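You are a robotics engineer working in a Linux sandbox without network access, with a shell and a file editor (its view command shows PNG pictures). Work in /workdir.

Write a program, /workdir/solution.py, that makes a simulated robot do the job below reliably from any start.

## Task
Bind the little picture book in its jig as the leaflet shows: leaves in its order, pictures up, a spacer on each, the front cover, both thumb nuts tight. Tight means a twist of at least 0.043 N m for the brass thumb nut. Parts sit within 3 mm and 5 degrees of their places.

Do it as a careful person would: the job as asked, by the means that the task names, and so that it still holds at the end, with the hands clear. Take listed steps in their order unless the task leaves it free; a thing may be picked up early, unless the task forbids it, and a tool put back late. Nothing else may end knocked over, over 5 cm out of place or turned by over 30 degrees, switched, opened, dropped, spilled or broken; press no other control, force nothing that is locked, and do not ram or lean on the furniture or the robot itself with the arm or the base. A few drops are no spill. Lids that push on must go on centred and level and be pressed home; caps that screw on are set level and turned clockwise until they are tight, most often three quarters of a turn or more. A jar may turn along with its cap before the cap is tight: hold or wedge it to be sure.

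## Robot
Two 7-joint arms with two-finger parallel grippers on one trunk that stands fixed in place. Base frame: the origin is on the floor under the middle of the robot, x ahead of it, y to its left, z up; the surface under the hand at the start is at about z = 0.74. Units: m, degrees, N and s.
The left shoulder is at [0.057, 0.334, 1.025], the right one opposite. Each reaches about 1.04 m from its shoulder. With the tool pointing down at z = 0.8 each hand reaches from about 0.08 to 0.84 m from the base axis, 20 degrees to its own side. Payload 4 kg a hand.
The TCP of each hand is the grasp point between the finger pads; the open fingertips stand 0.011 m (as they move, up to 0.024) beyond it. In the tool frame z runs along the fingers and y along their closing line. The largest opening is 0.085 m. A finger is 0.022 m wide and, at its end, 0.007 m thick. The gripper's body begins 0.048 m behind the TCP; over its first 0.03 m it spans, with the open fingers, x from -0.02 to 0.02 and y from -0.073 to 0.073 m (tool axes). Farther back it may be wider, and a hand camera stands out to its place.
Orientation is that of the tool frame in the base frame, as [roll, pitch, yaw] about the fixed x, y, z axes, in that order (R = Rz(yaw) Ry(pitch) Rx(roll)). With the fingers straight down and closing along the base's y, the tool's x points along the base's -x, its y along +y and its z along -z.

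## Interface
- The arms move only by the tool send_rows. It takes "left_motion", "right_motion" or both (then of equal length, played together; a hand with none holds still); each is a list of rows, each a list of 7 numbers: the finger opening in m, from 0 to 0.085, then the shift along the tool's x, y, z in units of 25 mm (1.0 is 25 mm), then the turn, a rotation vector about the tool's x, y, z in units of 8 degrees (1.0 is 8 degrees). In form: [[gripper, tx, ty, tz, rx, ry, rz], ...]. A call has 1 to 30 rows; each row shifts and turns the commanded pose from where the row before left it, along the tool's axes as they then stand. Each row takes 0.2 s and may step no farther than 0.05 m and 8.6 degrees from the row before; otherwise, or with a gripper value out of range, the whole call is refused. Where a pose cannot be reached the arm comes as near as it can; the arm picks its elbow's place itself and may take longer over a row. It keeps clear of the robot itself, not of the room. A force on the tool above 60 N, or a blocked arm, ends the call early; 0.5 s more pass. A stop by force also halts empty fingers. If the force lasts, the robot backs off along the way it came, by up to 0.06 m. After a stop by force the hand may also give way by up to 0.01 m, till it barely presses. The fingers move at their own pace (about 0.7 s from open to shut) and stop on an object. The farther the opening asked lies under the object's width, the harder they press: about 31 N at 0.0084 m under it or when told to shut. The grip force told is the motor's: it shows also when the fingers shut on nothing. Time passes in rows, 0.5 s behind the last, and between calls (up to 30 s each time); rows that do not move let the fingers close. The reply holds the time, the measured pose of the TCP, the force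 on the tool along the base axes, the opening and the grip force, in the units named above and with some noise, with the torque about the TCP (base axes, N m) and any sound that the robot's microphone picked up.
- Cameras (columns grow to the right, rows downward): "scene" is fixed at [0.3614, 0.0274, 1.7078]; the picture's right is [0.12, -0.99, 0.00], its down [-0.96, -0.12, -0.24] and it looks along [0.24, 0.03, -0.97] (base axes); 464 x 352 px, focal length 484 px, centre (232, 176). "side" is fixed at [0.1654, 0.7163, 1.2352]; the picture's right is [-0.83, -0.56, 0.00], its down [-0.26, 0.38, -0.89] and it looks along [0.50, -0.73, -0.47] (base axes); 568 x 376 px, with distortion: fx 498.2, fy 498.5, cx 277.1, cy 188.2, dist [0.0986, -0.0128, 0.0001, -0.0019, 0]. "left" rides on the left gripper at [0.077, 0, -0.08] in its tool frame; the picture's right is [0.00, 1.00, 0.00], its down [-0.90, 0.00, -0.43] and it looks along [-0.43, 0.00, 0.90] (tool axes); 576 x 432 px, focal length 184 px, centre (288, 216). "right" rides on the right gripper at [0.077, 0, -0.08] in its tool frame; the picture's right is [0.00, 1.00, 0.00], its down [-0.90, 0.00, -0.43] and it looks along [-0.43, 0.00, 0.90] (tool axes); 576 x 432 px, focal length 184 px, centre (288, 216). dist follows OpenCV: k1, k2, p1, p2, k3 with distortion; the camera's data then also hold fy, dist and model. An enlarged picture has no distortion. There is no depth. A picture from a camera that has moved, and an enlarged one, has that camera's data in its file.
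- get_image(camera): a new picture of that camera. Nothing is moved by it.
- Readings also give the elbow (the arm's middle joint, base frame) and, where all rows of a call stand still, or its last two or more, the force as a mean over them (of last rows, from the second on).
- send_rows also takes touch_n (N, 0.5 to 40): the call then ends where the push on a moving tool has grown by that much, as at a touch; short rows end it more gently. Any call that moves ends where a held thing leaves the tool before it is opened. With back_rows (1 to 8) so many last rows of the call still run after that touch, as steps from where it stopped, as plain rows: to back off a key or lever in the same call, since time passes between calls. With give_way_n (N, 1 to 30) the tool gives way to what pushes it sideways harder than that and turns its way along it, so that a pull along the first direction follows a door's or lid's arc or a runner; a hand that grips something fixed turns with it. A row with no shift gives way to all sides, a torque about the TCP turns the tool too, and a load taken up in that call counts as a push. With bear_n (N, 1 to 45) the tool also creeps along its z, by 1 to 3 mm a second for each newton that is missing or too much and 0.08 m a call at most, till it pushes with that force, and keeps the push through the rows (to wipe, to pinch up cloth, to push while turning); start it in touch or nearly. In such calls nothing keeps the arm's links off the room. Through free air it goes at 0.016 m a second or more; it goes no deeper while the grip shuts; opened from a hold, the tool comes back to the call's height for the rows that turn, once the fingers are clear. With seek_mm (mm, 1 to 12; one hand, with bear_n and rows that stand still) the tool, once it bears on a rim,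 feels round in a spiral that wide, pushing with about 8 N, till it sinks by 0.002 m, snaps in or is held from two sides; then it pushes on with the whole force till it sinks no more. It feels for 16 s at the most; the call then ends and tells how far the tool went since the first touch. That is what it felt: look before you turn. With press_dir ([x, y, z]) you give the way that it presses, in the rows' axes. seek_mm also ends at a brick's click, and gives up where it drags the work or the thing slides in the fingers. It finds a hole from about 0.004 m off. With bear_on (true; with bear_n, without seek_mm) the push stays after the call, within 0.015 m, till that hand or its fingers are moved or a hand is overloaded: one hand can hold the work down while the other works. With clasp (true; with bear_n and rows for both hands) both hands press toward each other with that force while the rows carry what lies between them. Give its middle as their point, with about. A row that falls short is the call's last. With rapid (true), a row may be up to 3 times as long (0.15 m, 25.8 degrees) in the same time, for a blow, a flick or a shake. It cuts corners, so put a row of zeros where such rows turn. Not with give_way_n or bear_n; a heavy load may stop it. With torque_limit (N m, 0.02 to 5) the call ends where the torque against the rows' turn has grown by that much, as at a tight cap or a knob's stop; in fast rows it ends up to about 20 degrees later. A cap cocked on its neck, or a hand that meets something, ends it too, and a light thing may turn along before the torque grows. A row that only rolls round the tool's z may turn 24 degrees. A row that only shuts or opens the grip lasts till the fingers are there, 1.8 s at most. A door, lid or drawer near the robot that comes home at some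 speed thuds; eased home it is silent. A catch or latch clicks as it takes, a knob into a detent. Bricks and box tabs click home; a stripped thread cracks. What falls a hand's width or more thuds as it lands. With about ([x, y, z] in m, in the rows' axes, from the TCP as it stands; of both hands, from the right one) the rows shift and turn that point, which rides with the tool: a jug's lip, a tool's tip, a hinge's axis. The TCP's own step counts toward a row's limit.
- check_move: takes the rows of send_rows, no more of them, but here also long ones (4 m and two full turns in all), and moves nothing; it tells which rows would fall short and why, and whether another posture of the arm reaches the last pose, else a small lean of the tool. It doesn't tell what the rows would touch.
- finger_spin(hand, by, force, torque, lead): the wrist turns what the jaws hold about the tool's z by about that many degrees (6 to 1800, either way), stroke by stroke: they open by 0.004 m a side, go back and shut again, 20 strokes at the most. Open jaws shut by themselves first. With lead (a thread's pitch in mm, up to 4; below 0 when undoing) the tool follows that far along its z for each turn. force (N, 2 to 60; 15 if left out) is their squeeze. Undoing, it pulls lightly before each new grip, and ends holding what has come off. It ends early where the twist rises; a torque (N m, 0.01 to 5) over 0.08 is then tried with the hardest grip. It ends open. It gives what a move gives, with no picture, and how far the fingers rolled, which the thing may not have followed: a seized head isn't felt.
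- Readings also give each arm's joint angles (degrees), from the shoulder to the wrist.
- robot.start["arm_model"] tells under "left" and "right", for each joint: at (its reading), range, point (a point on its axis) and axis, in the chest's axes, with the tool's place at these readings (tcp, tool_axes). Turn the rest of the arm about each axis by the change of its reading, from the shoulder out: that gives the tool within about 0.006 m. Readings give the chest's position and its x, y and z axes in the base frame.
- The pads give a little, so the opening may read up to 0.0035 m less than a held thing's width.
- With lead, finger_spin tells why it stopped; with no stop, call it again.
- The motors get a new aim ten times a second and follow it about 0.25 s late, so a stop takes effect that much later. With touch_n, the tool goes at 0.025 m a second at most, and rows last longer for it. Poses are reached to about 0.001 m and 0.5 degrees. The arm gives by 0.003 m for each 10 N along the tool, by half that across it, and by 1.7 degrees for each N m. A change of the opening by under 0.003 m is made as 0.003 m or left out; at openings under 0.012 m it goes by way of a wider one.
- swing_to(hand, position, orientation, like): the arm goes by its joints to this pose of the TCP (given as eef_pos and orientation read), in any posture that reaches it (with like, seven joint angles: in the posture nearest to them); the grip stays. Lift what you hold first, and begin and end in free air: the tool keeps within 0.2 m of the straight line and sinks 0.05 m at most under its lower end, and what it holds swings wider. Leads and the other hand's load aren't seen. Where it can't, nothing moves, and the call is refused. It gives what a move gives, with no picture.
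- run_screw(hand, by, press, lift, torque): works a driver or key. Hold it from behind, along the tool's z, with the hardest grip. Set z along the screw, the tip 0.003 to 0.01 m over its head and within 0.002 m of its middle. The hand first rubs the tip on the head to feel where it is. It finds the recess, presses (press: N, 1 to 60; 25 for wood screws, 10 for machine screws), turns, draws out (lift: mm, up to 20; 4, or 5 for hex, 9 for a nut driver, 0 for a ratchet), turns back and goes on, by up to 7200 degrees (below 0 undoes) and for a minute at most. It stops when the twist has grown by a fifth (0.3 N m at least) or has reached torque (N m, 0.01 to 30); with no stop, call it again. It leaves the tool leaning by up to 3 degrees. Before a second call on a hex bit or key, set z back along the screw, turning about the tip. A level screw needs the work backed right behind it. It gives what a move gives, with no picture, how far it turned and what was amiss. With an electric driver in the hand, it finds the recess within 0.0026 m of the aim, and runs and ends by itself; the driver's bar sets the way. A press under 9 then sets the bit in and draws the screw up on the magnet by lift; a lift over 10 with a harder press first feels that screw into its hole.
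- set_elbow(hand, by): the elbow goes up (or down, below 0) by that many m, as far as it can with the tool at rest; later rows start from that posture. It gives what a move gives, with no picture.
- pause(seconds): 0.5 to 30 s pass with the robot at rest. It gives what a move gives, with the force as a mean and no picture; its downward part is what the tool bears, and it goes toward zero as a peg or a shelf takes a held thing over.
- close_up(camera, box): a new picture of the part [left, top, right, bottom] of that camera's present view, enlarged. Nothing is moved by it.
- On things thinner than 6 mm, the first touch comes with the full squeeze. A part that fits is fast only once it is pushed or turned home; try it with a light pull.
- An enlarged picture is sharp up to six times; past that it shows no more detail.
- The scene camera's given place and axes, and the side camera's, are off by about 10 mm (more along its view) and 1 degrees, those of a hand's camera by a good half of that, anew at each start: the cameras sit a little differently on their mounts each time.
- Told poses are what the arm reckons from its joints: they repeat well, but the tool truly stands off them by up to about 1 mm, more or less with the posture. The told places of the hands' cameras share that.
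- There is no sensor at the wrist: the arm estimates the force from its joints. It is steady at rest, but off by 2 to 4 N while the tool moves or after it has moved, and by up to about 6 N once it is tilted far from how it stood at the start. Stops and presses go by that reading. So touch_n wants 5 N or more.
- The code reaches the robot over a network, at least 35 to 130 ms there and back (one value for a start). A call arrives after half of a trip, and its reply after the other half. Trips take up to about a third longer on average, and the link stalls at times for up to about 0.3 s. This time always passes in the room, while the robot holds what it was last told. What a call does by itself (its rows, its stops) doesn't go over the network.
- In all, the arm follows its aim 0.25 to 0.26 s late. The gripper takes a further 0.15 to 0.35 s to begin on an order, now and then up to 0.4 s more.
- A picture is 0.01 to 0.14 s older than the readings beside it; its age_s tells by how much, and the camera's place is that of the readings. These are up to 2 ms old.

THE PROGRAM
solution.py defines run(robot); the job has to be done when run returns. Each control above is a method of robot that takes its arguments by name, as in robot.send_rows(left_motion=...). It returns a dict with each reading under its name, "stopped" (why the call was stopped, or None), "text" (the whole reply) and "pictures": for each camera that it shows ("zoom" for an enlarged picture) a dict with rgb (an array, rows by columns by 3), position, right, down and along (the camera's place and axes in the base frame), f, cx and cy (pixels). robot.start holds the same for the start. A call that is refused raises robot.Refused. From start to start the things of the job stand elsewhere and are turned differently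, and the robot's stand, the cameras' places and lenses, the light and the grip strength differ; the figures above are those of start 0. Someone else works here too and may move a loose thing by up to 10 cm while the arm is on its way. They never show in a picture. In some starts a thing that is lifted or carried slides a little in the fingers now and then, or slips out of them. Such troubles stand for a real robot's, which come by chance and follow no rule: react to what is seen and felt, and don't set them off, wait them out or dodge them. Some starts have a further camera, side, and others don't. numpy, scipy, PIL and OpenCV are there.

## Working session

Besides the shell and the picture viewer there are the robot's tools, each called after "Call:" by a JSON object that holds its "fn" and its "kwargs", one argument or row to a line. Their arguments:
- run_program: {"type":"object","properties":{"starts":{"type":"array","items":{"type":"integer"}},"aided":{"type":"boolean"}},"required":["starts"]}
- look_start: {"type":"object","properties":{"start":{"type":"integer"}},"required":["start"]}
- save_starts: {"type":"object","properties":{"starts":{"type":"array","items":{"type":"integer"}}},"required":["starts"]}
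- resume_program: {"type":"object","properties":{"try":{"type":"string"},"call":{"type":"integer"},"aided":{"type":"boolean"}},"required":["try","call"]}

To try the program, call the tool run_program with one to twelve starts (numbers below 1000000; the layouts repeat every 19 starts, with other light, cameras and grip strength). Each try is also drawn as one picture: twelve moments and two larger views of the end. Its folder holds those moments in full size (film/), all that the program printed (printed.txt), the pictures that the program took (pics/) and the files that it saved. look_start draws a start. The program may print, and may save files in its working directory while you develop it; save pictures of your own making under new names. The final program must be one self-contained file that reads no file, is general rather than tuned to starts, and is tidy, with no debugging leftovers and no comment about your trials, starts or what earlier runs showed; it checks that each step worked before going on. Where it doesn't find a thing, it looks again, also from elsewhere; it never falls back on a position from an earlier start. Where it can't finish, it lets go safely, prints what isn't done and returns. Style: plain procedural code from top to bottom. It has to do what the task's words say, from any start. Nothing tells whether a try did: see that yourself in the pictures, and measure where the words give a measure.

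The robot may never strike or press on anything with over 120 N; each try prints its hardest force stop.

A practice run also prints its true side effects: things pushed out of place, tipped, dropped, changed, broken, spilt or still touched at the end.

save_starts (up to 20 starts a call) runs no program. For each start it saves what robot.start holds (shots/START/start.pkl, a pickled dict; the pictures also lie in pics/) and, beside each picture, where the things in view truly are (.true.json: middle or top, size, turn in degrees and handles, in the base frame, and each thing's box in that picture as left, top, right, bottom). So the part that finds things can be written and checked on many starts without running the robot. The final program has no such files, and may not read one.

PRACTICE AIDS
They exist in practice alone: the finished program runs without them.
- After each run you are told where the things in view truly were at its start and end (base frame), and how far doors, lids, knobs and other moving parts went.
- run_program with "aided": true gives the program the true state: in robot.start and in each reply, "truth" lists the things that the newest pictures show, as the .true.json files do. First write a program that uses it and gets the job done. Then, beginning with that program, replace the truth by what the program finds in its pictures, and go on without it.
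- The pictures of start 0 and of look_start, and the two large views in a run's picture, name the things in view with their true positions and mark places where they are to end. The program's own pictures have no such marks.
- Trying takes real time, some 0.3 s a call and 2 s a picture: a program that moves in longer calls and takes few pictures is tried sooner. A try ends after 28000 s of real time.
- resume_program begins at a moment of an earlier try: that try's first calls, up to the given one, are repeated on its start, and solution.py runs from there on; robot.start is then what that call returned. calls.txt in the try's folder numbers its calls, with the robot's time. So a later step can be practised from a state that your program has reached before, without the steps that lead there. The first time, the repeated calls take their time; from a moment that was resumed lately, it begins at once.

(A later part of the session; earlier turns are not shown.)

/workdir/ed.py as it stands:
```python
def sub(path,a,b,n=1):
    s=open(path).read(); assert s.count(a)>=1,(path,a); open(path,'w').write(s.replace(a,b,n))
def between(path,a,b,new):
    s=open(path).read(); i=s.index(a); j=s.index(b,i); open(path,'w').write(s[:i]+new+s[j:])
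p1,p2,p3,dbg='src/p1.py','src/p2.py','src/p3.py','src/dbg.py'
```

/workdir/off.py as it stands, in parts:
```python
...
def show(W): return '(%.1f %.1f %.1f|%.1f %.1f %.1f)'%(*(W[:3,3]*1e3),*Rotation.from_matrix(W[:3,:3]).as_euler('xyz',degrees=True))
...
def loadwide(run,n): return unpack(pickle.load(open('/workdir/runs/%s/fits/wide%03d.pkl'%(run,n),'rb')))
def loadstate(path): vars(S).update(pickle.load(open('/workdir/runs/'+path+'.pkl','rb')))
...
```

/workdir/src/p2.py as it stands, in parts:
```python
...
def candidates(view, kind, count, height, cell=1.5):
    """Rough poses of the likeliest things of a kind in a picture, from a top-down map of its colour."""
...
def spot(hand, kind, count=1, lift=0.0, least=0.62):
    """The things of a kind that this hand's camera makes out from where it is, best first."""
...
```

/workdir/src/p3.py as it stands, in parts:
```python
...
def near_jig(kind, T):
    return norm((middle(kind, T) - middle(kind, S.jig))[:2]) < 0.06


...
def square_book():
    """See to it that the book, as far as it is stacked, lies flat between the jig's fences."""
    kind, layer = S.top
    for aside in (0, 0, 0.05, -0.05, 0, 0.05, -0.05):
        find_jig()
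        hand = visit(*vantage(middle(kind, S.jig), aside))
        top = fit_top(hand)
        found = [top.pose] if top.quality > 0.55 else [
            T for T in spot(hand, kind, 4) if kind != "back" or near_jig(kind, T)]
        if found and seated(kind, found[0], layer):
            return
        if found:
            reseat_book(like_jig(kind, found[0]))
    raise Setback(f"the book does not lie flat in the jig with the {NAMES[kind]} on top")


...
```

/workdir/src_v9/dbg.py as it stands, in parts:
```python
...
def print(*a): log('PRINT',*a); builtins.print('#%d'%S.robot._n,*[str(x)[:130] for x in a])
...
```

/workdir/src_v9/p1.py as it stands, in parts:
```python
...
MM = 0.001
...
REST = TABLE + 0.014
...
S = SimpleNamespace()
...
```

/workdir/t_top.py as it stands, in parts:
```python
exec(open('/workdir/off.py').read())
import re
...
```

```bash
cd /workdir && grep -E "PRINT|RESEAT|fit_top|measure_jig|TAKE|EXAM|SOUND" runs/048_start147/log.txt | sed 's/ d (.*jig:/ jig:/; s/ d (.*//' | cut -c1-150 | head -60
```

```text
1170.9 #1 PRINT Setback: resumed
1185.1 #9 fit001 measure_jig jig q 0.45 n 107 (611.7 28.8 762.3|0.0 0.0 90.4)
1189.4 #18 fit005 measure_jig jig q 0.74 n 176 (611.9 23.1 762.1|0.0 0.0 90.4)
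1191.2 #21 fit006 fit_top cover q 0.14 n 34 (611.8 19.0 782.0|0.2 2.1 90.3) jig: (-4.1 0.1 20.0|0.2 2.1 -0.1)
1191.2 #21 fit007 fit_top cover q 0.09 n 24 (611.6 33.1 781.1|0.1 -0.9 88.6) jig: (10.1 0.1 19.0|0.1 -0.9 -1.8)
1191.2 #21 fit008 fit_top cover q 0.13 n 35 (610.6 16.7 780.2|0.5 0.1 90.1) jig: (-6.3 1.3 18.1|0.5 0.1 -0.3)
1191.2 #21 fit009 fit_top cover q 0.10 n 30 (610.8 39.3 782.1|1.1 0.6 89.3) jig: (16.2 1.0 20.0|1.1 0.6 -1.0)
1191.2 #21 fit010 fit_top cover q 0.05 n 16 (612.4 5.4 779.8|0.3 0.4 88.2) jig: (-17.6 -0.5 17.8|0.3 0.4 -2.2)
1195.0 #35 fit031 measure_jig jig q 0.74 n 176 (611.6 22.7 762.3|0.0 0.0 90.4)
1196.7 #38 fit032 fit_top cover q 0.16 n 37 (611.6 20.0 783.5|-0.8 2.9 90.7) jig: (-2.7 0.0 21.2|-0.8 2.9 0.3)
1196.7 #38 fit033 fit_top cover q 0.09 n 24 (611.3 32.8 781.4|0.5 -0.2 88.9) jig: (10.1 0.2 19.1|0.5 -0.2 -1.5)
1196.7 #38 fit034 fit_top cover q 0.13 n 34 (610.0 16.6 780.4|-0.2 0.0 90.4) jig: (-6.2 1.6 18.1|-0.2 0.0 0.0)
1196.7 #38 fit035 fit_top cover q 0.13 n 38 (611.4 38.8 783.3|2.0 0.1 89.3) jig: (16.1 0.0 21.1|2.0 0.1 -1.1)
1196.7 #38 fit036 fit_top cover q 0.04 n 13 (612.5 5.4 779.0|-0.1 0.0 88.5) jig: (-17.3 -0.8 16.7|-0.1 0.0 -1.9)
1200.6 #52 fit057 measure_jig jig q 0.75 n 178 (611.7 22.9 762.0|0.0 0.0 90.4)
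1202.7 #55 fit058 fit_top cover q 0.14 n 35 (611.0 22.8 780.0|0.6 0.4 90.1) jig: (-0.1 0.7 18.0|0.6 0.4 -0.4)
1202.7 #55 fit059 fit_top cover q 0.13 n 38 (610.9 33.8 779.9|-0.8 -0.8 89.2) jig: (11.0 0.7 17.9|-0.8 -0.8 -1.2)
1202.7 #55 fit060 fit_top cover q 0.14 n 33 (611.5 17.1 776.8|1.2 -2.6 89.6) jig: (-5.7 0.2 14.7|1.2 -2.6 -0.8)
1202.7 #55 fit061 fit_top cover q 0.13 n 40 (611.3 38.4 784.1|-1.2 1.5 89.4) jig: (15.5 0.3 22.0|-1.2 1.5 -1.0)
1202.7 #55 fit062 fit_top cover q 0.05 n 14 (613.2 4.1 779.8|0.2 -0.2 88.0) jig: (-18.8 -1.4 17.8|0.2 -0.2 -2.5)
1206.3 #65 fit075 measure_jig jig q 0.74 n 177 (611.7 22.8 762.0|0.0 0.0 90.4)
1208.3 #68 fit076 fit_top cover q 0.04 n 10 (611.2 23.4 780.4|0.1 0.4 89.1) jig: (0.6 0.5 18.4|0.1 0.4 -1.3)
1208.3 #68 fit077 fit_top cover q 0.12 n 29 (611.0 33.6 781.7|1.3 1.1 89.7) jig: (10.9 0.6 19.7|1.3 1.1 -0.7)
1208.3 #68 fit078 fit_top cover q 0.18 n 51 (611.4 13.0 785.9|0.9 2.4 90.1) jig: (-9.8 0.4 23.9|0.9 2.4 -0.3)
1208.3 #68 fit079 fit_top cover q 0.10 n 25 (611.1 36.8 781.1|0.2 0.0 90.1) jig: (14.1 0.5 19.1|0.2 0.0 -0.3)
1208.3 #68 fit080 fit_top cover q 0.13 n 39 (610.5 10.0 777.5|2.9 0.5 87.8) jig: (-12.8 1.3 15.5|2.9 0.5 -2.6)
1212.5 #82 fit101 measure_jig jig q 0.74 n 176 (611.7 22.8 762.3|0.0 0.0 90.4)
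1214.3 #85 fit102 fit_top cover q 0.16 n 38 (611.5 20.5 784.6|-0.1 2.6 90.4) jig: (-2.3 0.2 22.3|-0.1 2.6 0.0)
1214.3 #85 fit103 fit_top cover q 0.10 n 27 (611.8 33.0 780.6|-0.5 -0.4 88.7) jig: (10.2 -0.2 18.3|-0.5 -0.4 -1.7)
1214.3 #85 fit104 fit_top cover q 0.14 n 35 (610.4 16.7 780.1|1.0 0.1 89.9) jig: (-6.1 1.4 17.8|1.0 0.1 -0.5)
1214.3 #85 fit105 fit_top cover q 0.13 n 40 (611.5 38.8 783.3|1.8 -0.4 89.3) jig: (16.0 0.1 21.0|1.8 -0.4 -1.1)
1214.3 #85 fit106 fit_top cover q 0.04 n 13 (612.7 5.5 779.4|-0.4 0.3 88.7) jig: (-17.3 -0.8 17.1|-0.4 0.3 -1.7)
1218.4 #99 fit127 measure_jig jig q 0.75 n 178 (611.7 22.7 762.4|0.0 0.0 90.4)
1220.4 #102 fit128 fit_top cover q 0.14 n 35 (611.5 22.2 778.8|0.3 0.6 90.2) jig: (-0.5 0.2 16.4|0.3 0.6 -0.2)
1220.4 #102 fit129 fit_top cover q 0.07 n 22 (610.9 32.9 780.7|-0.2 -1.1 90.2) jig: (10.3 0.6 18.4|-0.2 -1.1 -0.2)
1220.4 #102 fit130 fit_top cover q 0.14 n 33 (610.3 16.9 776.9|1.6 -2.9 89.2) jig: (-5.8 1.4 14.6|1.6 -2.9 -1.2)
1220.4 #102 fit131 fit_top cover q 0.15 n 44 (611.3 38.3 783.1|-1.0 1.6 90.1) jig: (15.6 0.2 20.7|-1.0 1.6 -0.3)
1220.4 #102 fit132 fit_top cover q 0.05 n 16 (613.9 5.8 781.0|0.1 0.6 92.9) jig: (-16.9 -2.1 18.6|0.1 0.6 2.5)
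1224.0 #112 fit145 measure_jig jig q 0.74 n 176 (611.7 22.7 762.3|0.0 0.0 90.4)
1225.8 #115 fit146 fit_top cover q 0.05 n 12 (611.1 22.0 781.6|0.2 0.9 89.8) jig: (-0.7 0.6 19.3|0.2 0.9 -0.6)
1225.8 #115 fit147 fit_top cover q 0.11 n 27 (611.1 33.9 781.5|1.9 0.5 89.4) jig: (11.2 0.5 19.2|1.9 0.5 -1.0)
1225.8 #115 fit148 fit_top cover q 0.19 n 52 (611.6 13.1 786.7|1.0 2.1 90.1) jig: (-9.6 0.1 24.5|1.0 2.1 -0.3)
1225.8 #115 fit149 fit_top cover q 0.10 n 25 (610.9 36.7 780.7|1.4 -0.5 89.8) jig: (14.0 0.6 18.4|1.4 -0.5 -0.6)
1225.8 #115 fit150 fit_top cover q 0.13 n 39 (610.5 9.9 778.3|2.4 0.0 87.7) jig: (-12.8 1.2 16.0|2.4 0.0 -2.7)
1225.8 #126 PRINT Setback: the book does not lie flat in the jig with the front cover on top
1241.2 #134 fit171 measure_jig jig q 0.75 n 178 (611.8 22.9 762.3|-0.0 0.0 90.4)
1243.1 #137 fit172 fit_top cover q 0.16 n 38 (611.6 19.5 782.5|-0.4 2.7 90.5) jig: (-3.5 0.2 20.2|-0.4 2.7 0.1)
1243.1 #137 fit173 fit_top cover q 0.09 n 22 (611.1 33.0 780.0|-0.3 0.0 89.1) jig: (10.1 0.6 17.6|-0.3 0.0 -1.3)
1243.1 #137 fit174 fit_top cover q 0.13 n 34 (610.2 16.7 780.5|0.2 0.1 90.2) jig: (-6.2 1.6 18.2|0.2 0.1 -0.2)
1243.1 #137 fit175 fit_top cover q 0.12 n 36 (611.6 38.7 783.3|2.4 -0.7 88.8) jig: (15.8 0.1 21.0|2.4 -0.7 -1.6)
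1243.1 #137 fit176 fit_top cover q 0.04 n 13 (612.6 5.5 779.2|-0.5 0.3 89.1) jig: (-17.4 -0.7 16.9|-0.5 0.3 -1.3)
1247.0 #151 fit197 measure_jig jig q 0.74 n 176 (611.8 22.7 762.3|0.0 0.0 90.4)
1248.7 #154 fit198 fit_top cover q 0.15 n 35 (611.5 19.0 782.8|-0.6 1.6 90.6) jig: (-3.7 0.3 20.5|-0.6 1.6 0.2)
1248.7 #154 fit199 fit_top cover q 0.10 n 27 (611.7 32.7 781.6|-0.4 -0.4 88.7) jig: (10.1 0.1 19.3|-0.4 -0.4 -1.7)
1248.7 #154 fit200 fit_top cover q 0.13 n 33 (611.0 16.5 779.9|0.4 -0.0 90.2) jig: (-6.2 0.9 17.6|0.4 -0.0 -0.2)
1248.7 #154 fit201 fit_top cover q 0.11 n 34 (611.4 38.8 782.9|1.9 -0.2 89.4) jig: (16.1 0.3 20.6|1.9 -0.2 -1.0)
1248.7 #154 fit202 fit_top cover q 0.05 n 14 (612.6 5.4 779.4|0.0 0.3 88.5) jig: (-17.2 -0.7 17.1|0.0 0.3 -1.9)
1248.7 #165 RESEAT (12.6 0.6 21.0|0.5 -1.6 -12.4)
1271.4 #180 fit223 measure_jig jig q 1.00 n 238 (611.4 22.6 762.3|0.0 0.0 90.4)
1273.3 #183 fit224 fit_top cover q 0.93 n 227 (611.4 22.4 780.2|-0.1 -0.1 90.7) jig: (-0.2 0.0 18.0|-0.1 -0.1 0.3)
```

```bash
cd /workdir && python3 - <<'EOF'
exec(open('/workdir/ed.py').read())
sub(p3,'''        found = [top.pose] if top.quality > 0.55 else [
            T for T in spot(hand, kind, 4) if kind != "back" or near_jig(kind, T)]
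''','''        found = [top.pose] if top.quality > 0.55 else [
            T for lift in (0.01, -0.01) for T in spot(hand, kind, 4, lift + layer * MM)
            if kind != "back" or near_jig(kind, T)]
''')
exec(open('/workdir/off.py').read())
loadstate('048_start147/e126')
for f in sorted(glob.glob('runs/048_start147/fits/wide*.pkl'))[1:6]:
    v=loadwide('048_start147',int(f[-7:-4]))
    print(f[-11:],[show(inv(S.jig)@T) for T in candidates(v,'cover',2,REST+.002+.028)[:2]])
EOF
```

```text
wide022.pkl ['(12.8 0.3 17.7|0.0 0.0 -12.4)', '(-79.0 20.5 17.7|0.0 0.0 167.6)']
wide039.pkl ['(12.8 0.3 17.7|0.0 0.0 -12.4)', '(-79.0 20.5 17.7|0.0 0.0 167.6)']
wide056.pkl ['(12.8 0.3 17.7|0.0 0.0 -12.4)', '(-79.0 20.5 17.7|0.0 0.0 167.6)']
wide069.pkl ['(12.8 0.3 17.7|0.0 0.0 -12.4)', '(-79.0 20.5 17.7|0.0 0.0 167.6)']
wide086.pkl ['(12.8 0.3 17.7|0.0 0.0 -12.4)', '(-79.0 20.5 17.7|0.0 0.0 167.6)']
```

```bash
cd /workdir && ./mk.sh && awk 'length>120{print FILENAME": "FNR": "length}' src/p1.py src/p2.py src/p3.py
```

```text
src/p3.py: 20: 121
src/p3.py: 97: 121
```

Call:
{"fn": "run_program", "kwargs": {
  "starts": [150,151,152,153,154,155,156,157,158,159,160,161]
}}

```text
start 150: the program ran to its end; ended at 941 s after 508 calls; force stops 0; side effects: none; picture: runs/049_start150/film.png
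truly, at the start (base frame, m): blue picture leaf middle [0.56, 0.132, 0.756], turned -13.0 degrees; card spacer middle [0.515, 0.054, 0.755], turned -104.0 degrees; pink picture leaf middle [0.597, -0.224, 0.756], turned -5.0 degrees; card spacer middle [0.505, 0.012, 0.755], turned -104.0 degrees; green picture leaf middle [0.597, 0.287, 0.756], turned -13.0 degrees; card spacer middle [0.494, -0.031, 0.755], turned -104.0 degrees; yellow picture leaf middle [0.578, 0.209, 0.756], turned -13.0 degrees; card spacer middle [0.483, -0.074, 0.755], turned -104.0 degrees; front cover middle [0.604, -0.145, 0.756], turned -5.0 degrees; brass thumb nut middle [0.492, -0.168, 0.746], turned -136.0 degrees; brass thumb nut middle [0.441, -0.186, 0.746], turned -136.0 degrees; long leaf rest middle [0.578, 0.209, 0.747], turned -103.0 degrees; blue tape gun middle [0.429, 0.489, 0.769], turned 10.0 degrees; spacer rest middle [0.499, -0.01, 0.747], turned -104.0 degrees; short leaf rest middle [0.6, -0.184, 0.747], turned -95.0 degrees; blue pen barrel middle [0.468, -0.423, 0.794], turned -90.0 degrees
truly, at the end (base frame, m): blue picture leaf middle [0.611, -0.01, 0.764], turned -89.0 degrees; card spacer middle [0.61, 0.037, 0.778], turned -89.0 degrees; pink picture leaf middle [0.611, -0.01, 0.769], turned -89.0 degrees; card spacer middle [0.61, 0.037, 0.769], turned -89.0 degrees; green picture leaf middle [0.611, -0.01, 0.773], turned -89.0 degrees; card spacer middle [0.611, 0.037, 0.765], turned -89.0 degrees; yellow picture leaf middle [0.611, -0.01, 0.777], turned -89.0 degrees; card spacer middle [0.61, 0.037, 0.774], turned -90.0 degrees; front cover middle [0.611, -0.01, 0.782], turned -89.0 degrees; brass thumb nut middle [0.59, 0.037, 0.79], turned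 -81.0 degrees; brass thumb nut middle [0.63, 0.037, 0.79], turned -82.0 degrees; blue pen barrel middle [0.468, -0.423, 0.794], turned -90.0 degrees; red pen refill middle [0.468, -0.469, 0.806], turned -90.0 degrees; red pen barrel middle [0.51, -0.423, 0.794], turned -90.0 degrees; black pen refill middle [0.51, -0.469, 0.806], turned -90.0 degrees; blue tape gun middle [0.429, 0.489, 0.769], turned 10.0 degrees
#507 The book is bound and both thumb nuts are tight.

start 151: the program ran to its end; ended at 1232 s after 762 calls; force stops 0; side effects: none; picture: runs/049_start151/film.png
truly, at the start (base frame, m): blue picture leaf middle [0.578, 0.176, 0.756], turned 6.0 degrees; card spacer middle [0.465, 0.177, 0.755], turned -96.0 degrees; pink picture leaf middle [0.6, -0.172, 0.756], turned 6.0 degrees; card spacer middle [0.461, 0.134, 0.755], turned -96.0 degrees; green picture leaf middle [0.56, 0.335, 0.756], turned 6.0 degrees; card spacer middle [0.456, 0.09, 0.755], turned -96.0 degrees; yellow picture leaf middle [0.569, 0.255, 0.756], turned 6.0 degrees; card spacer middle [0.452, 0.046, 0.755], turned -96.0 degrees; front cover middle [0.593, -0.092, 0.756], turned 6.0 degrees; brass thumb nut middle [0.449, -0.004, 0.746], turned 71.0 degrees; brass thumb nut middle [0.488, -0.155, 0.746], turned 65.0 degrees; short leaf rest middle [0.596, -0.132, 0.747], turned -84.0 degrees; back cover middle [0.61, 0.04, 0.775], turned -90.0 degrees; binding jig middle [0.61, 0.04, 0.751], turned -90.0 degrees; spacer rest middle [0.459, 0.112, 0.747], turned -96.0 degrees; blue pen barrel middle [0.468, -0.373, 0.794], turned -90.0 degrees
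truly, at the end (base frame, m): blue picture leaf middle [0.611, 0.041, 0.764], turned -90.0 degrees; card spacer middle [0.611, 0.088, 0.765], turned -90.0 degrees; pink picture leaf middle [0.612, 0.041, 0.769], turned -89.0 degrees; card spacer middle [0.611, 0.088, 0.774], turned -89.0 degrees; green picture leaf middle [0.611, 0.041, 0.773], turned -90.0 degrees; card spacer middle [0.611, 0.088, 0.778], turned -90.0 degrees; yellow picture leaf middle [0.612, 0.041, 0.777], turned -89.0 degrees; card spacer middle [0.611, 0.088, 0.769], turned -89.0 degrees; front cover middle [0.611, 0.041, 0.782], turned -90.0 degrees; brass thumb nut middle [0.591, 0.088, 0.79], turned 48.0 degrees; brass thumb nut middle [0.631, 0.088, 0.79], turned 109.0 degrees; red pen refill middle [0.468, -0.419, 0.806], turned -90.0 degrees; blue pen barrel middle [0.468, -0.373, 0.794], turned -90.0 degrees; black pen refill middle [0.51, -0.419, 0.806], turned -90.0 degrees; red pen barrel middle [0.51, -0.373, 0.794], turned -90.0 degrees; green pen refill middle [0.552, -0.419, 0.806], turned -90.0 degrees
#313 Setback: the spacer is not where it was
#347 Setback: the spacer cannot be made out in the fingers
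#385 Setback: the spacer cannot be made out in the fingers
#423 Setback: the spacer cannot be made out in the fingers
#595 Setback: the fingers missed the thumb nut
#761 The book is bound and both thumb nuts are tight.

start 152: the program ran to its end; ended at 908 s after 506 calls; force stops 0; side effects: none; picture: runs/049_start152/film.png
truly, at the start (base frame, m): blue picture leaf middle [0.604, 0.179, 0.756], turned 2.0 degrees; card spacer middle [0.52, 0.11, 0.755], turned -76.0 degrees; pink picture leaf middle [0.637, -0.179, 0.756], turned -3.0 degrees; card spacer middle [0.531, 0.067, 0.755], turned -76.0 degrees; green picture leaf middle [0.598, 0.339, 0.756], turned 2.0 degrees; card spacer middle [0.542, 0.025, 0.755], turned -76.0 degrees; yellow picture leaf middle [0.601, 0.259, 0.756], turned 2.0 degrees; card spacer middle [0.553, -0.018, 0.755], turned -76.0 degrees; front cover middle [0.642, -0.099, 0.756], turned -3.0 degrees; brass thumb nut middle [0.553, -0.083, 0.746], turned 14.0 degrees; brass thumb nut middle [0.483, -0.136, 0.746], turned 113.0 degrees; long leaf rest middle [0.601, 0.259, 0.747], turned -88.0 degrees; spacer rest middle [0.537, 0.046, 0.747], turned -76.0 degrees; back cover middle [0.66, 0.04, 0.775], turned -90.0 degrees; binding jig middle [0.66, 0.04, 0.751], turned -90.0 degrees; blue pen barrel middle [0.518, -0.373, 0.794], turned -90.0 degrees
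truly, at the end (base frame, m): blue picture leaf middle [0.661, 0.04, 0.764], turned -89.0 degrees; card spacer middle [0.66, 0.087, 0.774], turned -90.0 degrees; pink picture leaf middle [0.661, 0.04, 0.769], turned -90.0 degrees; card spacer middle [0.66, 0.087, 0.778], turned -90.0 degrees; green picture leaf middle [0.661, 0.04, 0.773], turned -90.0 degrees; card spacer middle [0.66, 0.087, 0.769], turned -90.0 degrees; yellow picture leaf middle [0.66, 0.04, 0.777], turned -90.0 degrees; card spacer middle [0.661, 0.087, 0.765], turned -89.0 degrees; front cover middle [0.66, 0.04, 0.782], turned -90.0 degrees; brass thumb nut middle [0.64, 0.087, 0.79], turned 58.0 degrees; brass thumb nut middle [0.68, 0.087, 0.79], turned 158.0 degrees; red pen refill middle [0.518, -0.419, 0.806], turned -90.0 degrees; blue pen barrel middle [0.518, -0.373, 0.794], turned -90.0 degrees; black pen refill middle [0.56, -0.419, 0.806], turned -90.0 degrees; red pen barrel middle [0.56, -0.373, 0.794], turned -90.0 degrees; blue tape gun middle [0.479, 0.539, 0.769], turned 10.0 degrees
#505 The book is bound and both thumb nuts are tight.

start 153: the program ran to its end; ended at 941 s after 553 calls; force stops 0; side effects: none; picture: runs/049_start153/film.png
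truly, at the start (base frame, m): blue picture leaf middle [0.585, 0.235, 0.756], turned 8.0 degrees; card spacer middle [0.448, 0.195, 0.755], turned -83.0 degrees; pink picture leaf middle [0.596, -0.129, 0.756], turned 7.0 degrees; card spacer middle [0.454, 0.151, 0.755], turned -83.0 degrees; green picture leaf middle [0.564, 0.394, 0.756], turned 8.0 degrees; card spacer middle [0.459, 0.108, 0.755], turned -83.0 degrees; yellow picture leaf middle [0.575, 0.314, 0.756], turned 8.0 degrees; card spacer middle [0.464, 0.064, 0.755], turned -83.0 degrees; front cover middle [0.586, -0.05, 0.756], turned 7.0 degrees; brass thumb nut middle [0.443, 0.013, 0.746], turned -157.0 degrees; brass thumb nut middle [0.442, -0.117, 0.746], turned 93.0 degrees; long leaf rest middle [0.575, 0.314, 0.747], turned -82.0 degrees; spacer rest middle [0.456, 0.13, 0.747], turned -83.0 degrees; blue pen barrel middle [0.468, -0.323, 0.794], turned -90.0 degrees; back cover middle [0.61, 0.09, 0.775], turned -90.0 degrees; red pen barrel middle [0.51, -0.323, 0.794], turned -90.0 degrees
truly, at the end (base frame, m): blue picture leaf middle [0.611, 0.089, 0.764], turned -89.0 degrees; card spacer middle [0.61, 0.136, 0.765], turned -89.0 degrees; pink picture leaf middle [0.611, 0.09, 0.769], turned -89.0 degrees; card spacer middle [0.611, 0.137, 0.769], turned -89.0 degrees; green picture leaf middle [0.612, 0.09, 0.773], turned -88.0 degrees; card spacer middle [0.61, 0.137, 0.774], turned -89.0 degrees; yellow picture leaf middle [0.611, 0.09, 0.777], turned -89.0 degrees; card spacer middle [0.61, 0.136, 0.778], turned -89.0 degrees; front cover middle [0.611, 0.089, 0.782], turned -89.0 degrees; brass thumb nut middle [0.63, 0.137, 0.79], turned -112.0 degrees; brass thumb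 nut middle [0.59, 0.136, 0.79], turned 137.0 degrees; red pen refill middle [0.468, -0.369, 0.806], turned -90.0 degrees; blue pen barrel middle [0.468, -0.323, 0.794], turned -90.0 degrees; black pen refill middle [0.51, -0.369, 0.806], turned -90.0 degrees; red pen barrel middle [0.51, -0.323, 0.794], turned -90.0 degrees; green pen refill middle [0.552, -0.369, 0.806], turned -90.0 degrees
#552 The book is bound and both thumb nuts are tight.

start 154: the program ran to its end; ended at 963 s after 521 calls; force stops 0; side effects: none; picture: runs/049_start154/film.png
truly, at the start (base frame, m): blue picture leaf middle [0.648, 0.127, 0.756], turned 18.0 degrees; card spacer middle [0.539, 0.058, 0.755], turned -90.0 degrees; pink picture leaf middle [0.655, -0.213, 0.756], turned 4.0 degrees; card spacer middle [0.539, 0.014, 0.755], turned -90.0 degrees; green picture leaf middle [0.599, 0.28, 0.756], turned 18.0 degrees; card spacer middle [0.539, -0.03, 0.755], turned -90.0 degrees; yellow picture leaf middle [0.623, 0.204, 0.756], turned 18.0 degrees; card spacer middle [0.538, -0.074, 0.755], turned -90.0 degrees; front cover middle [0.65, -0.133, 0.756], turned 4.0 degrees; brass thumb nut middle [0.48, -0.074, 0.746], turned -90.0 degrees; brass thumb nut middle [0.649, -0.271, 0.746], turned 79.0 degrees; long leaf rest middle [0.623, 0.204, 0.747], turned -72.0 degrees; short leaf rest middle [0.653, -0.173, 0.747], turned -86.0 degrees; spacer rest middle [0.539, -0.008, 0.747], turned -90.0 degrees; back cover middle [0.66, -0.01, 0.775], turned -90.0 degrees; blue pen barrel middle [0.518, -0.423, 0.794], turned -90.0 degrees
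truly, at the end (base frame, m): blue picture leaf middle [0.661, -0.01, 0.764], turned -90.0 degrees; card spacer middle [0.66, 0.037, 0.778], turned -90.0 degrees; pink picture leaf middle [0.66, -0.01, 0.769], turned -90.0 degrees; card spacer middle [0.66, 0.037, 0.765], turned -90.0 degrees; green picture leaf middle [0.66, -0.01, 0.773], turned -90.0 degrees; card spacer middle [0.66, 0.037, 0.769], turned -90.0 degrees; yellow picture leaf middle [0.66, -0.01, 0.777], turned -90.0 degrees; card spacer middle [0.66, 0.037, 0.774], turned -90.0 degrees; front cover middle [0.66, -0.01, 0.782], turned -90.0 degrees; brass thumb nut middle [0.641, 0.037, 0.79], turned -44.0 degrees; brass thumb nut middle [0.681, 0.037, 0.79], turned 112.0 degrees; blue pen barrel middle [0.518, -0.423, 0.794], turned -90.0 degrees; red pen refill middle [0.518, -0.469, 0.806], turned -90.0 degrees; blue tape gun middle [0.479, 0.489, 0.769], turned 10.0 degrees; red pen barrel middle [0.56, -0.423, 0.794], turned -90.0 degrees; black pen refill middle [0.56, -0.469, 0.806], turned -90.0 degrees
#520 The book is bound and both thumb nuts are tight.

start 155: the program ran to its end; ended at 990 s after 569 calls; force stops 0; side effects: none; picture: runs/049_start155/film.png
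truly, at the start (base frame, m): blue picture leaf middle [0.641, 0.069, 0.756], turned 9.0 degrees; card spacer middle [0.525, -0.011, 0.755], turned -97.0 degrees; pink picture leaf middle [0.711, -0.302, 0.756], turned -34.0 degrees; card spacer middle [0.52, -0.055, 0.755], turned -97.0 degrees; green picture leaf middle [0.615, 0.227, 0.756], turned 9.0 degrees; card spacer middle [0.515, -0.098, 0.755], turned -97.0 degrees; yellow picture leaf middle [0.628, 0.148, 0.756], turned 9.0 degrees; card spacer middle [0.51, -0.142, 0.755], turned -97.0 degrees; front cover middle [0.756, -0.236, 0.756], turned -34.0 degrees; brass thumb nut middle [0.603, -0.26, 0.746], turned 69.0 degrees; brass thumb nut middle [0.539, -0.206, 0.746], turned 82.0 degrees; long leaf rest middle [0.628, 0.148, 0.747], turned -81.0 degrees; blue pen barrel middle [0.518, -0.473, 0.794], turned -90.0 degrees; red pen barrel middle [0.56, -0.473, 0.794], turned -90.0 degrees; spacer rest middle [0.517, -0.076, 0.747], turned -97.0 degrees; purple pen barrel middle [0.602, -0.473, 0.794], turned -90.0 degrees
truly, at the end (base frame, m): blue picture leaf middle [0.661, -0.059, 0.764], turned -89.0 degrees; card spacer middle [0.66, -0.013, 0.765], turned -89.0 degrees; pink picture leaf middle [0.661, -0.059, 0.769], turned -89.0 degrees; card spacer middle [0.659, -0.012, 0.769], turned -89.0 degrees; green picture leaf middle [0.661, -0.059, 0.773], turned -89.0 degrees; card spacer middle [0.66, -0.012, 0.774], turned -89.0 degrees; yellow picture leaf middle [0.661, -0.059, 0.777], turned -89.0 degrees; card spacer middle [0.66, -0.013, 0.778], turned -89.0 degrees; front cover middle [0.661, -0.059, 0.782], turned -89.0 degrees; brass thumb nut middle [0.64, -0.012, 0.79], turned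 123.0 degrees; brass thumb nut middle [0.68, -0.012, 0.79], turned 137.0 degrees; blue pen barrel middle [0.518, -0.473, 0.794], turned -90.0 degrees; blue tape gun middle [0.479, 0.439, 0.769], turned 10.0 degrees; red pen refill middle [0.518, -0.519, 0.806], turned -90.0 degrees; red pen barrel middle [0.56, -0.473, 0.794], turned -90.0 degrees; black pen refill middle [0.56, -0.519, 0.806], turned -90.0 degrees
#568 The book is bound and both thumb nuts are tight.

start 156: the program ran to its end; ended at 877 s after 494 calls; force stops 0; side effects: none; picture: runs/049_start156/film.png
truly, at the start (base frame, m): blue picture leaf middle [0.605, 0.03, 0.756], turned -5.0 degrees; card spacer middle [0.518, -0.071, 0.755], turned -79.0 degrees; pink picture leaf middle [0.642, -0.378, 0.756], turned -8.0 degrees; card spacer middle [0.527, -0.114, 0.755], turned -79.0 degrees; green picture leaf middle [0.62, 0.189, 0.756], turned -5.0 degrees; card spacer middle [0.535, -0.157, 0.755], turned -79.0 degrees; yellow picture leaf middle [0.613, 0.109, 0.756], turned -5.0 degrees; card spacer middle [0.543, -0.2, 0.755], turned -79.0 degrees; front cover middle [0.653, -0.299, 0.756], turned -8.0 degrees; brass thumb nut middle [0.556, -0.244, 0.746], turned 89.0 degrees; brass thumb nut middle [0.489, -0.267, 0.746], turned 109.0 degrees; long leaf rest middle [0.613, 0.109, 0.747], turned -95.0 degrees; back cover middle [0.66, -0.11, 0.775], turned -90.0 degrees; spacer rest middle [0.531, -0.136, 0.747], turned -79.0 degrees; binding jig middle [0.66, -0.11, 0.751], turned -90.0 degrees; short leaf rest middle [0.647, -0.339, 0.747], turned -98.0 degrees
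truly, at the end (base frame, m): blue picture leaf middle [0.662, -0.11, 0.764], turned -89.0 degrees; card spacer middle [0.661, -0.063, 0.765], turned -89.0 degrees; pink picture leaf middle [0.662, -0.11, 0.769], turned -89.0 degrees; card spacer middle [0.661, -0.063, 0.774], turned -89.0 degrees; green picture leaf middle [0.662, -0.109, 0.773], turned -89.0 degrees; card spacer middle [0.66, -0.063, 0.769], turned -89.0 degrees; yellow picture leaf middle [0.662, -0.11, 0.777], turned -89.0 degrees; card spacer middle [0.661, -0.063, 0.778], turned -89.0 degrees; front cover middle [0.663, -0.11, 0.782], turned -89.0 degrees; brass thumb nut middle [0.681, -0.063, 0.79], turned 142.0 degrees; brass thumb nut middle [0.641, -0.063, 0.79], turned 163.0 degrees; blue tape gun middle [0.479, 0.389, 0.769], turned 10.0 degrees; blue pen barrel middle [0.518, -0.523, 0.794], turned -90.0 degrees; red pen refill middle [0.518, -0.569, 0.806], turned -90.0 degrees; red pen barrel middle [0.56, -0.523, 0.794], turned -90.0 degrees; brown carton right bottom flap middle [0.36, 0.605, 0.744], turned to -0.0 degrees (shut 90.0, open 0.0)
truly, parts that move: brown carton right bottom flap turns from 90 (shut) to 0 (open) degrees: -0 at the start, -0 to -0 on the way, -0 at the end
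#493 The book is bound and both thumb nuts are tight.

start 157: the program ran to its end; ended at 939 s after 506 calls; force stops 0; side effects: none; picture: runs/049_start157/film.png
truly, at the start (base frame, m): blue picture leaf middle [0.534, 0.142, 0.756], turned -4.0 degrees; card spacer middle [0.46, 0.027, 0.755], turned -69.0 degrees; pink picture leaf middle [0.6, -0.249, 0.756], turned -3.0 degrees; card spacer middle [0.476, -0.014, 0.755], turned -69.0 degrees; green picture leaf middle [0.545, 0.302, 0.756], turned -4.0 degrees; card spacer middle [0.493, -0.055, 0.755], turned -69.0 degrees; yellow picture leaf middle [0.539, 0.222, 0.756], turned -4.0 degrees; card spacer middle [0.509, -0.096, 0.755], turned -69.0 degrees; front cover middle [0.605, -0.17, 0.756], turned -3.0 degrees; brass thumb nut middle [0.488, -0.18, 0.746], turned 87.0 degrees; brass thumb nut middle [0.49, -0.268, 0.746], turned -156.0 degrees; short leaf rest middle [0.602, -0.21, 0.747], turned -93.0 degrees; long leaf rest middle [0.539, 0.222, 0.747], turned -94.0 degrees; spacer rest middle [0.485, -0.034, 0.747], turned -69.0 degrees; red pen barrel middle [0.51, -0.423, 0.794], turned -90.0 degrees; blue pen barrel middle [0.468, -0.423, 0.794], turned -90.0 degrees
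truly, at the end (base frame, m): blue picture leaf middle [0.61, -0.011, 0.764], turned -89.0 degrees; card spacer middle [0.61, 0.036, 0.778], turned -89.0 degrees; pink picture leaf middle [0.61, -0.011, 0.769], turned -89.0 degrees; card spacer middle [0.609, 0.036, 0.769], turned -90.0 degrees; green picture leaf middle [0.61, -0.011, 0.773], turned -89.0 degrees; card spacer middle [0.61, 0.036, 0.765], turned -89.0 degrees; yellow picture leaf middle [0.61, -0.011, 0.777], turned -89.0 degrees; card spacer middle [0.61, 0.036, 0.774], turned -90.0 degrees; front cover middle [0.61, -0.011, 0.782], turned -89.0 degrees; brass thumb nut middle [0.59, 0.036, 0.79], turned 140.0 degrees; brass thumb nut middle [0.63, 0.037, 0.79], turned -102.0 degrees; blue pen barrel middle [0.468, -0.423, 0.794], turned -90.0 degrees; red pen refill middle [0.468, -0.469, 0.806], turned -90.0 degrees; red pen barrel middle [0.51, -0.423, 0.794], turned -90.0 degrees; black pen refill middle [0.51, -0.469, 0.806], turned -90.0 degrees; blue tape gun middle [0.429, 0.489, 0.769], turned 10.0 degrees
#505 The book is bound and both thumb nuts are tight.

start 158: the program ran to its end; ended at 901 s after 491 calls; force stops 0; side effects: none; picture: runs/049_start158/film.png
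truly, at the start (base frame, m): blue picture leaf middle [0.609, 0.178, 0.756], turned -2.0 degrees; card spacer middle [0.461, 0.072, 0.755], turned -83.0 degrees; pink picture leaf middle [0.596, -0.197, 0.756], turned 3.0 degrees; card spacer middle [0.466, 0.028, 0.755], turned -83.0 degrees; green picture leaf middle [0.614, 0.338, 0.756], turned -2.0 degrees; card spacer middle [0.472, -0.015, 0.755], turned -83.0 degrees; yellow picture leaf middle [0.612, 0.258, 0.756], turned -2.0 degrees; card spacer middle [0.478, -0.059, 0.755], turned -83.0 degrees; front cover middle [0.593, -0.117, 0.756], turned 3.0 degrees; brass thumb nut middle [0.473, -0.124, 0.746], turned 81.0 degrees; brass thumb nut middle [0.424, -0.156, 0.746], turned 84.0 degrees; long leaf rest middle [0.612, 0.258, 0.747], turned -92.0 degrees; red pen barrel middle [0.51, -0.373, 0.794], turned -90.0 degrees; blue pen barrel middle [0.468, -0.373, 0.794], turned -90.0 degrees; purple pen barrel middle [0.552, -0.373, 0.794], turned -90.0 degrees; short leaf rest middle [0.594, -0.157, 0.747], turned -87.0 degrees
truly, at the end (base frame, m): blue picture leaf middle [0.611, 0.039, 0.764], turned -89.0 degrees; card spacer middle [0.609, 0.086, 0.778], turned -89.0 degrees; pink picture leaf middle [0.61, 0.039, 0.769], turned -89.0 degrees; card spacer middle [0.609, 0.086, 0.774], turned -89.0 degrees; green picture leaf middle [0.61, 0.039, 0.773], turned -89.0 degrees; card spacer middle [0.61, 0.086, 0.769], turned -89.0 degrees; yellow picture leaf middle [0.61, 0.039, 0.777], turned -89.0 degrees; card spacer middle [0.61, 0.086, 0.765], turned -89.0 degrees; front cover middle [0.61, 0.039, 0.782], turned -89.0 degrees; brass thumb nut middle [0.589, 0.086, 0.79], turned 111.0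 degrees; brass thumb nut middle [0.629, 0.087, 0.79], turned 142.0 degrees; red pen refill middle [0.468, -0.419, 0.806], turned -90.0 degrees; blue pen barrel middle [0.468, -0.373, 0.794], turned -90.0 degrees; black pen refill middle [0.51, -0.419, 0.806], turned -90.0 degrees; red pen barrel middle [0.51, -0.373, 0.794], turned -90.0 degrees; green pen refill middle [0.552, -0.419, 0.806], turned -90.0 degrees
#490 The book is bound and both thumb nuts are tight.

start 159: the program ran to its end; ended at 1053 s after 656 calls; force stops 0; side effects: none; picture: runs/049_start159/film.png
truly, at the start (base frame, m): blue picture leaf middle [0.598, 0.086, 0.756], turned 8.0 degrees; card spacer middle [0.455, -0.03, 0.755], turned -70.0 degrees; pink picture leaf middle [0.598, -0.322, 0.756], turned -20.0 degrees; card spacer middle [0.47, -0.071, 0.755], turned -70.0 degrees; green picture leaf middle [0.575, 0.244, 0.756], turned 8.0 degrees; card spacer middle [0.485, -0.113, 0.755], turned -70.0 degrees; yellow picture leaf middle [0.586, 0.165, 0.756], turned 8.0 degrees; card spacer middle [0.5, -0.154, 0.755], turned -70.0 degrees; front cover middle [0.625, -0.247, 0.756], turned -20.0 degrees; brass thumb nut middle [0.449, -0.218, 0.746], turned 83.0 degrees; brass thumb nut middle [0.505, -0.288, 0.746], turned 84.0 degrees; long leaf rest middle [0.586, 0.165, 0.747], turned -82.0 degrees; back cover middle [0.61, -0.06, 0.775], turned -90.0 degrees; binding leaflet middle [0.788, 0.027, 0.873], turned -90.0 degrees; short leaf rest middle [0.611, -0.284, 0.747], turned -110.0 degrees; binding jig middle [0.61, -0.06, 0.751], turned -90.0 degrees
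truly, at the end (base frame, m): blue picture leaf middle [0.611, -0.059, 0.764], turned -89.0 degrees; card spacer middle [0.61, -0.012, 0.765], turned -89.0 degrees; pink picture leaf middle [0.61, -0.059, 0.769], turned -89.0 degrees; card spacer middle [0.611, -0.012, 0.769], turned -89.0 degrees; green picture leaf middle [0.611, -0.059, 0.773], turned -89.0 degrees; card spacer middle [0.611, -0.012, 0.774], turned -89.0 degrees; yellow picture leaf middle [0.611, -0.059, 0.777], turned -89.0 degrees; card spacer middle [0.61, -0.012, 0.778], turned -89.0 degrees; front cover middle [0.61, -0.059, 0.782], turned -89.0 degrees; brass thumb nut middle [0.59, -0.013, 0.79], turned -154.0 degrees; brass thumb nut middle [0.63, -0.012, 0.79], turned 137.0 degrees; blue pen barrel middle [0.468, -0.473, 0.794], turned -90.0 degrees; blue tape gun middle [0.429, 0.439, 0.769], turned 10.0 degrees; red pen refill middle [0.468, -0.519, 0.806], turned -90.0 degrees; red pen barrel middle [0.51, -0.473, 0.794], turned -90.0 degrees; black pen refill middle [0.51, -0.519, 0.806], turned -90.0 degrees
#252 Setback: the fingers cannot get down beside the spacer
#497 Setback: the thumb nut is not where it was
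#655 The book is bound and both thumb nuts are tight.

start 160: the program ran to its end; ended at 966 s after 503 calls; force stops 0; side effects: none; picture: runs/049_start160/film.png
truly, at the start (base frame, m): blue picture leaf middle [0.582, 0.135, 0.756], turned -11.0 degrees; card spacer middle [0.482, 0.051, 0.755], turned -104.0 degrees; pink picture leaf middle [0.606, -0.253, 0.756], turned 7.0 degrees; card spacer middle [0.471, 0.008, 0.755], turned -104.0 degrees; green picture leaf middle [0.612, 0.292, 0.756], turned -11.0 degrees; card spacer middle [0.461, -0.035, 0.755], turned -104.0 degrees; yellow picture leaf middle [0.597, 0.213, 0.756], turned -11.0 degrees; card spacer middle [0.45, -0.078, 0.755], turned -104.0 degrees; front cover middle [0.596, -0.173, 0.756], turned 7.0 degrees; brass thumb nut middle [0.49, -0.18, 0.746], turned 89.0 degrees; brass thumb nut middle [0.5, -0.244, 0.746], turned 118.0 degrees; short leaf rest middle [0.601, -0.213, 0.747], turned -83.0 degrees; red pen barrel middle [0.51, -0.423, 0.794], turned -90.0 degrees; blue pen barrel middle [0.468, -0.423, 0.794], turned -90.0 degrees; purple pen barrel middle [0.552, -0.423, 0.794], turned -90.0 degrees; black pen barrel middle [0.594, -0.423, 0.794], turned -90.0 degrees
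truly, at the end (base frame, m): blue picture leaf middle [0.611, -0.009, 0.764], turned -89.0 degrees; card spacer middle [0.61, 0.037, 0.778], turned -89.0 degrees; pink picture leaf middle [0.611, -0.009, 0.769], turned -89.0 degrees; card spacer middle [0.61, 0.037, 0.769], turned -89.0 degrees; green picture leaf middle [0.611, -0.01, 0.773], turned -89.0 degrees; card spacer middle [0.611, 0.037, 0.765], turned -89.0 degrees; yellow picture leaf middle [0.611, -0.01, 0.777], turned -89.0 degrees; card spacer middle [0.61, 0.038, 0.774], turned -89.0 degrees; front cover middle [0.612, -0.009, 0.782], turned -89.0 degrees; brass thumb nut middle [0.59, 0.037, 0.79], turned 142.0 degrees; brass thumb nut middle [0.63, 0.037, 0.79], turned 171.0 degrees; blue pen barrel middle [0.468, -0.423, 0.794], turned -90.0 degrees; red pen refill middle [0.468, -0.469, 0.806], turned -90.0 degrees; red pen barrel middle [0.51, -0.423, 0.794], turned -90.0 degrees; black pen refill middle [0.51, -0.469, 0.806], turned -90.0 degrees; blue tape gun middle [0.429, 0.489, 0.769], turned 10.0 degrees
#502 The book is bound and both thumb nuts are tight.

start 161: the program ran to its end; ended at 1057 s after 587 calls; force stops 0; side effects: none; picture: runs/049_start161/film.png
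truly, at the start (base frame, m): blue picture leaf middle [0.499, 0.136, 0.756], turned 3.0 degrees; card spacer middle [0.488, 0.062, 0.755], turned -89.0 degrees; pink picture leaf middle [0.593, -0.268, 0.756], turned 0.0 degrees; card spacer middle [0.489, 0.018, 0.755], turned -89.0 degrees; green picture leaf middle [0.492, 0.296, 0.756], turned 3.0 degrees; card spacer middle [0.49, -0.026, 0.755], turned -89.0 degrees; yellow picture leaf middle [0.495, 0.216, 0.756], turned 3.0 degrees; card spacer middle [0.491, -0.07, 0.755], turned -89.0 degrees; front cover middle [0.593, -0.188, 0.756], turned 0.0 degrees; brass thumb nut middle [0.465, -0.15, 0.746], turned 108.0 degrees; brass thumb nut middle [0.433, -0.083, 0.746], turned 139.0 degrees; long leaf rest middle [0.495, 0.216, 0.747], turned -87.0 degrees; spacer rest middle [0.49, -0.004, 0.747], turned -89.0 degrees; blue pen barrel middle [0.468, -0.423, 0.794], turned -90.0 degrees; red pen barrel middle [0.51, -0.423, 0.794], turned -90.0 degrees; back cover middle [0.61, -0.01, 0.775], turned -90.0 degrees
truly, at the end (base frame, m): blue picture leaf middle [0.61, -0.01, 0.764], turned -90.0 degrees; card spacer middle [0.61, 0.037, 0.778], turned -90.0 degrees; pink picture leaf middle [0.61, -0.01, 0.769], turned -90.0 degrees; card spacer middle [0.611, 0.038, 0.774], turned -90.0 degrees; green picture leaf middle [0.61, -0.009, 0.773], turned -90.0 degrees; card spacer middle [0.611, 0.037, 0.769], turned -90.0 degrees; yellow picture leaf middle [0.61, -0.009, 0.777], turned -90.0 degrees; card spacer middle [0.61, 0.037, 0.765], turned -90.0 degrees; front cover middle [0.61, -0.01, 0.782], turned -90.0 degrees; brass thumb nut middle [0.63, 0.038, 0.79], turned -142.0 degrees; brass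 thumb nut middle [0.59, 0.038, 0.79], turned -176.0 degrees; blue pen barrel middle [0.468, -0.423, 0.794], turned -90.0 degrees; red pen refill middle [0.468, -0.469, 0.806], turned -90.0 degrees; red pen barrel middle [0.51, -0.423, 0.794], turned -90.0 degrees; black pen refill middle [0.51, -0.469, 0.806], turned -90.0 degrees; blue tape gun middle [0.429, 0.489, 0.769], turned 10.0 degrees
#335 Setback: the thumb nut is not where it was
#586 The book is bound and both thumb nuts are tight.
```

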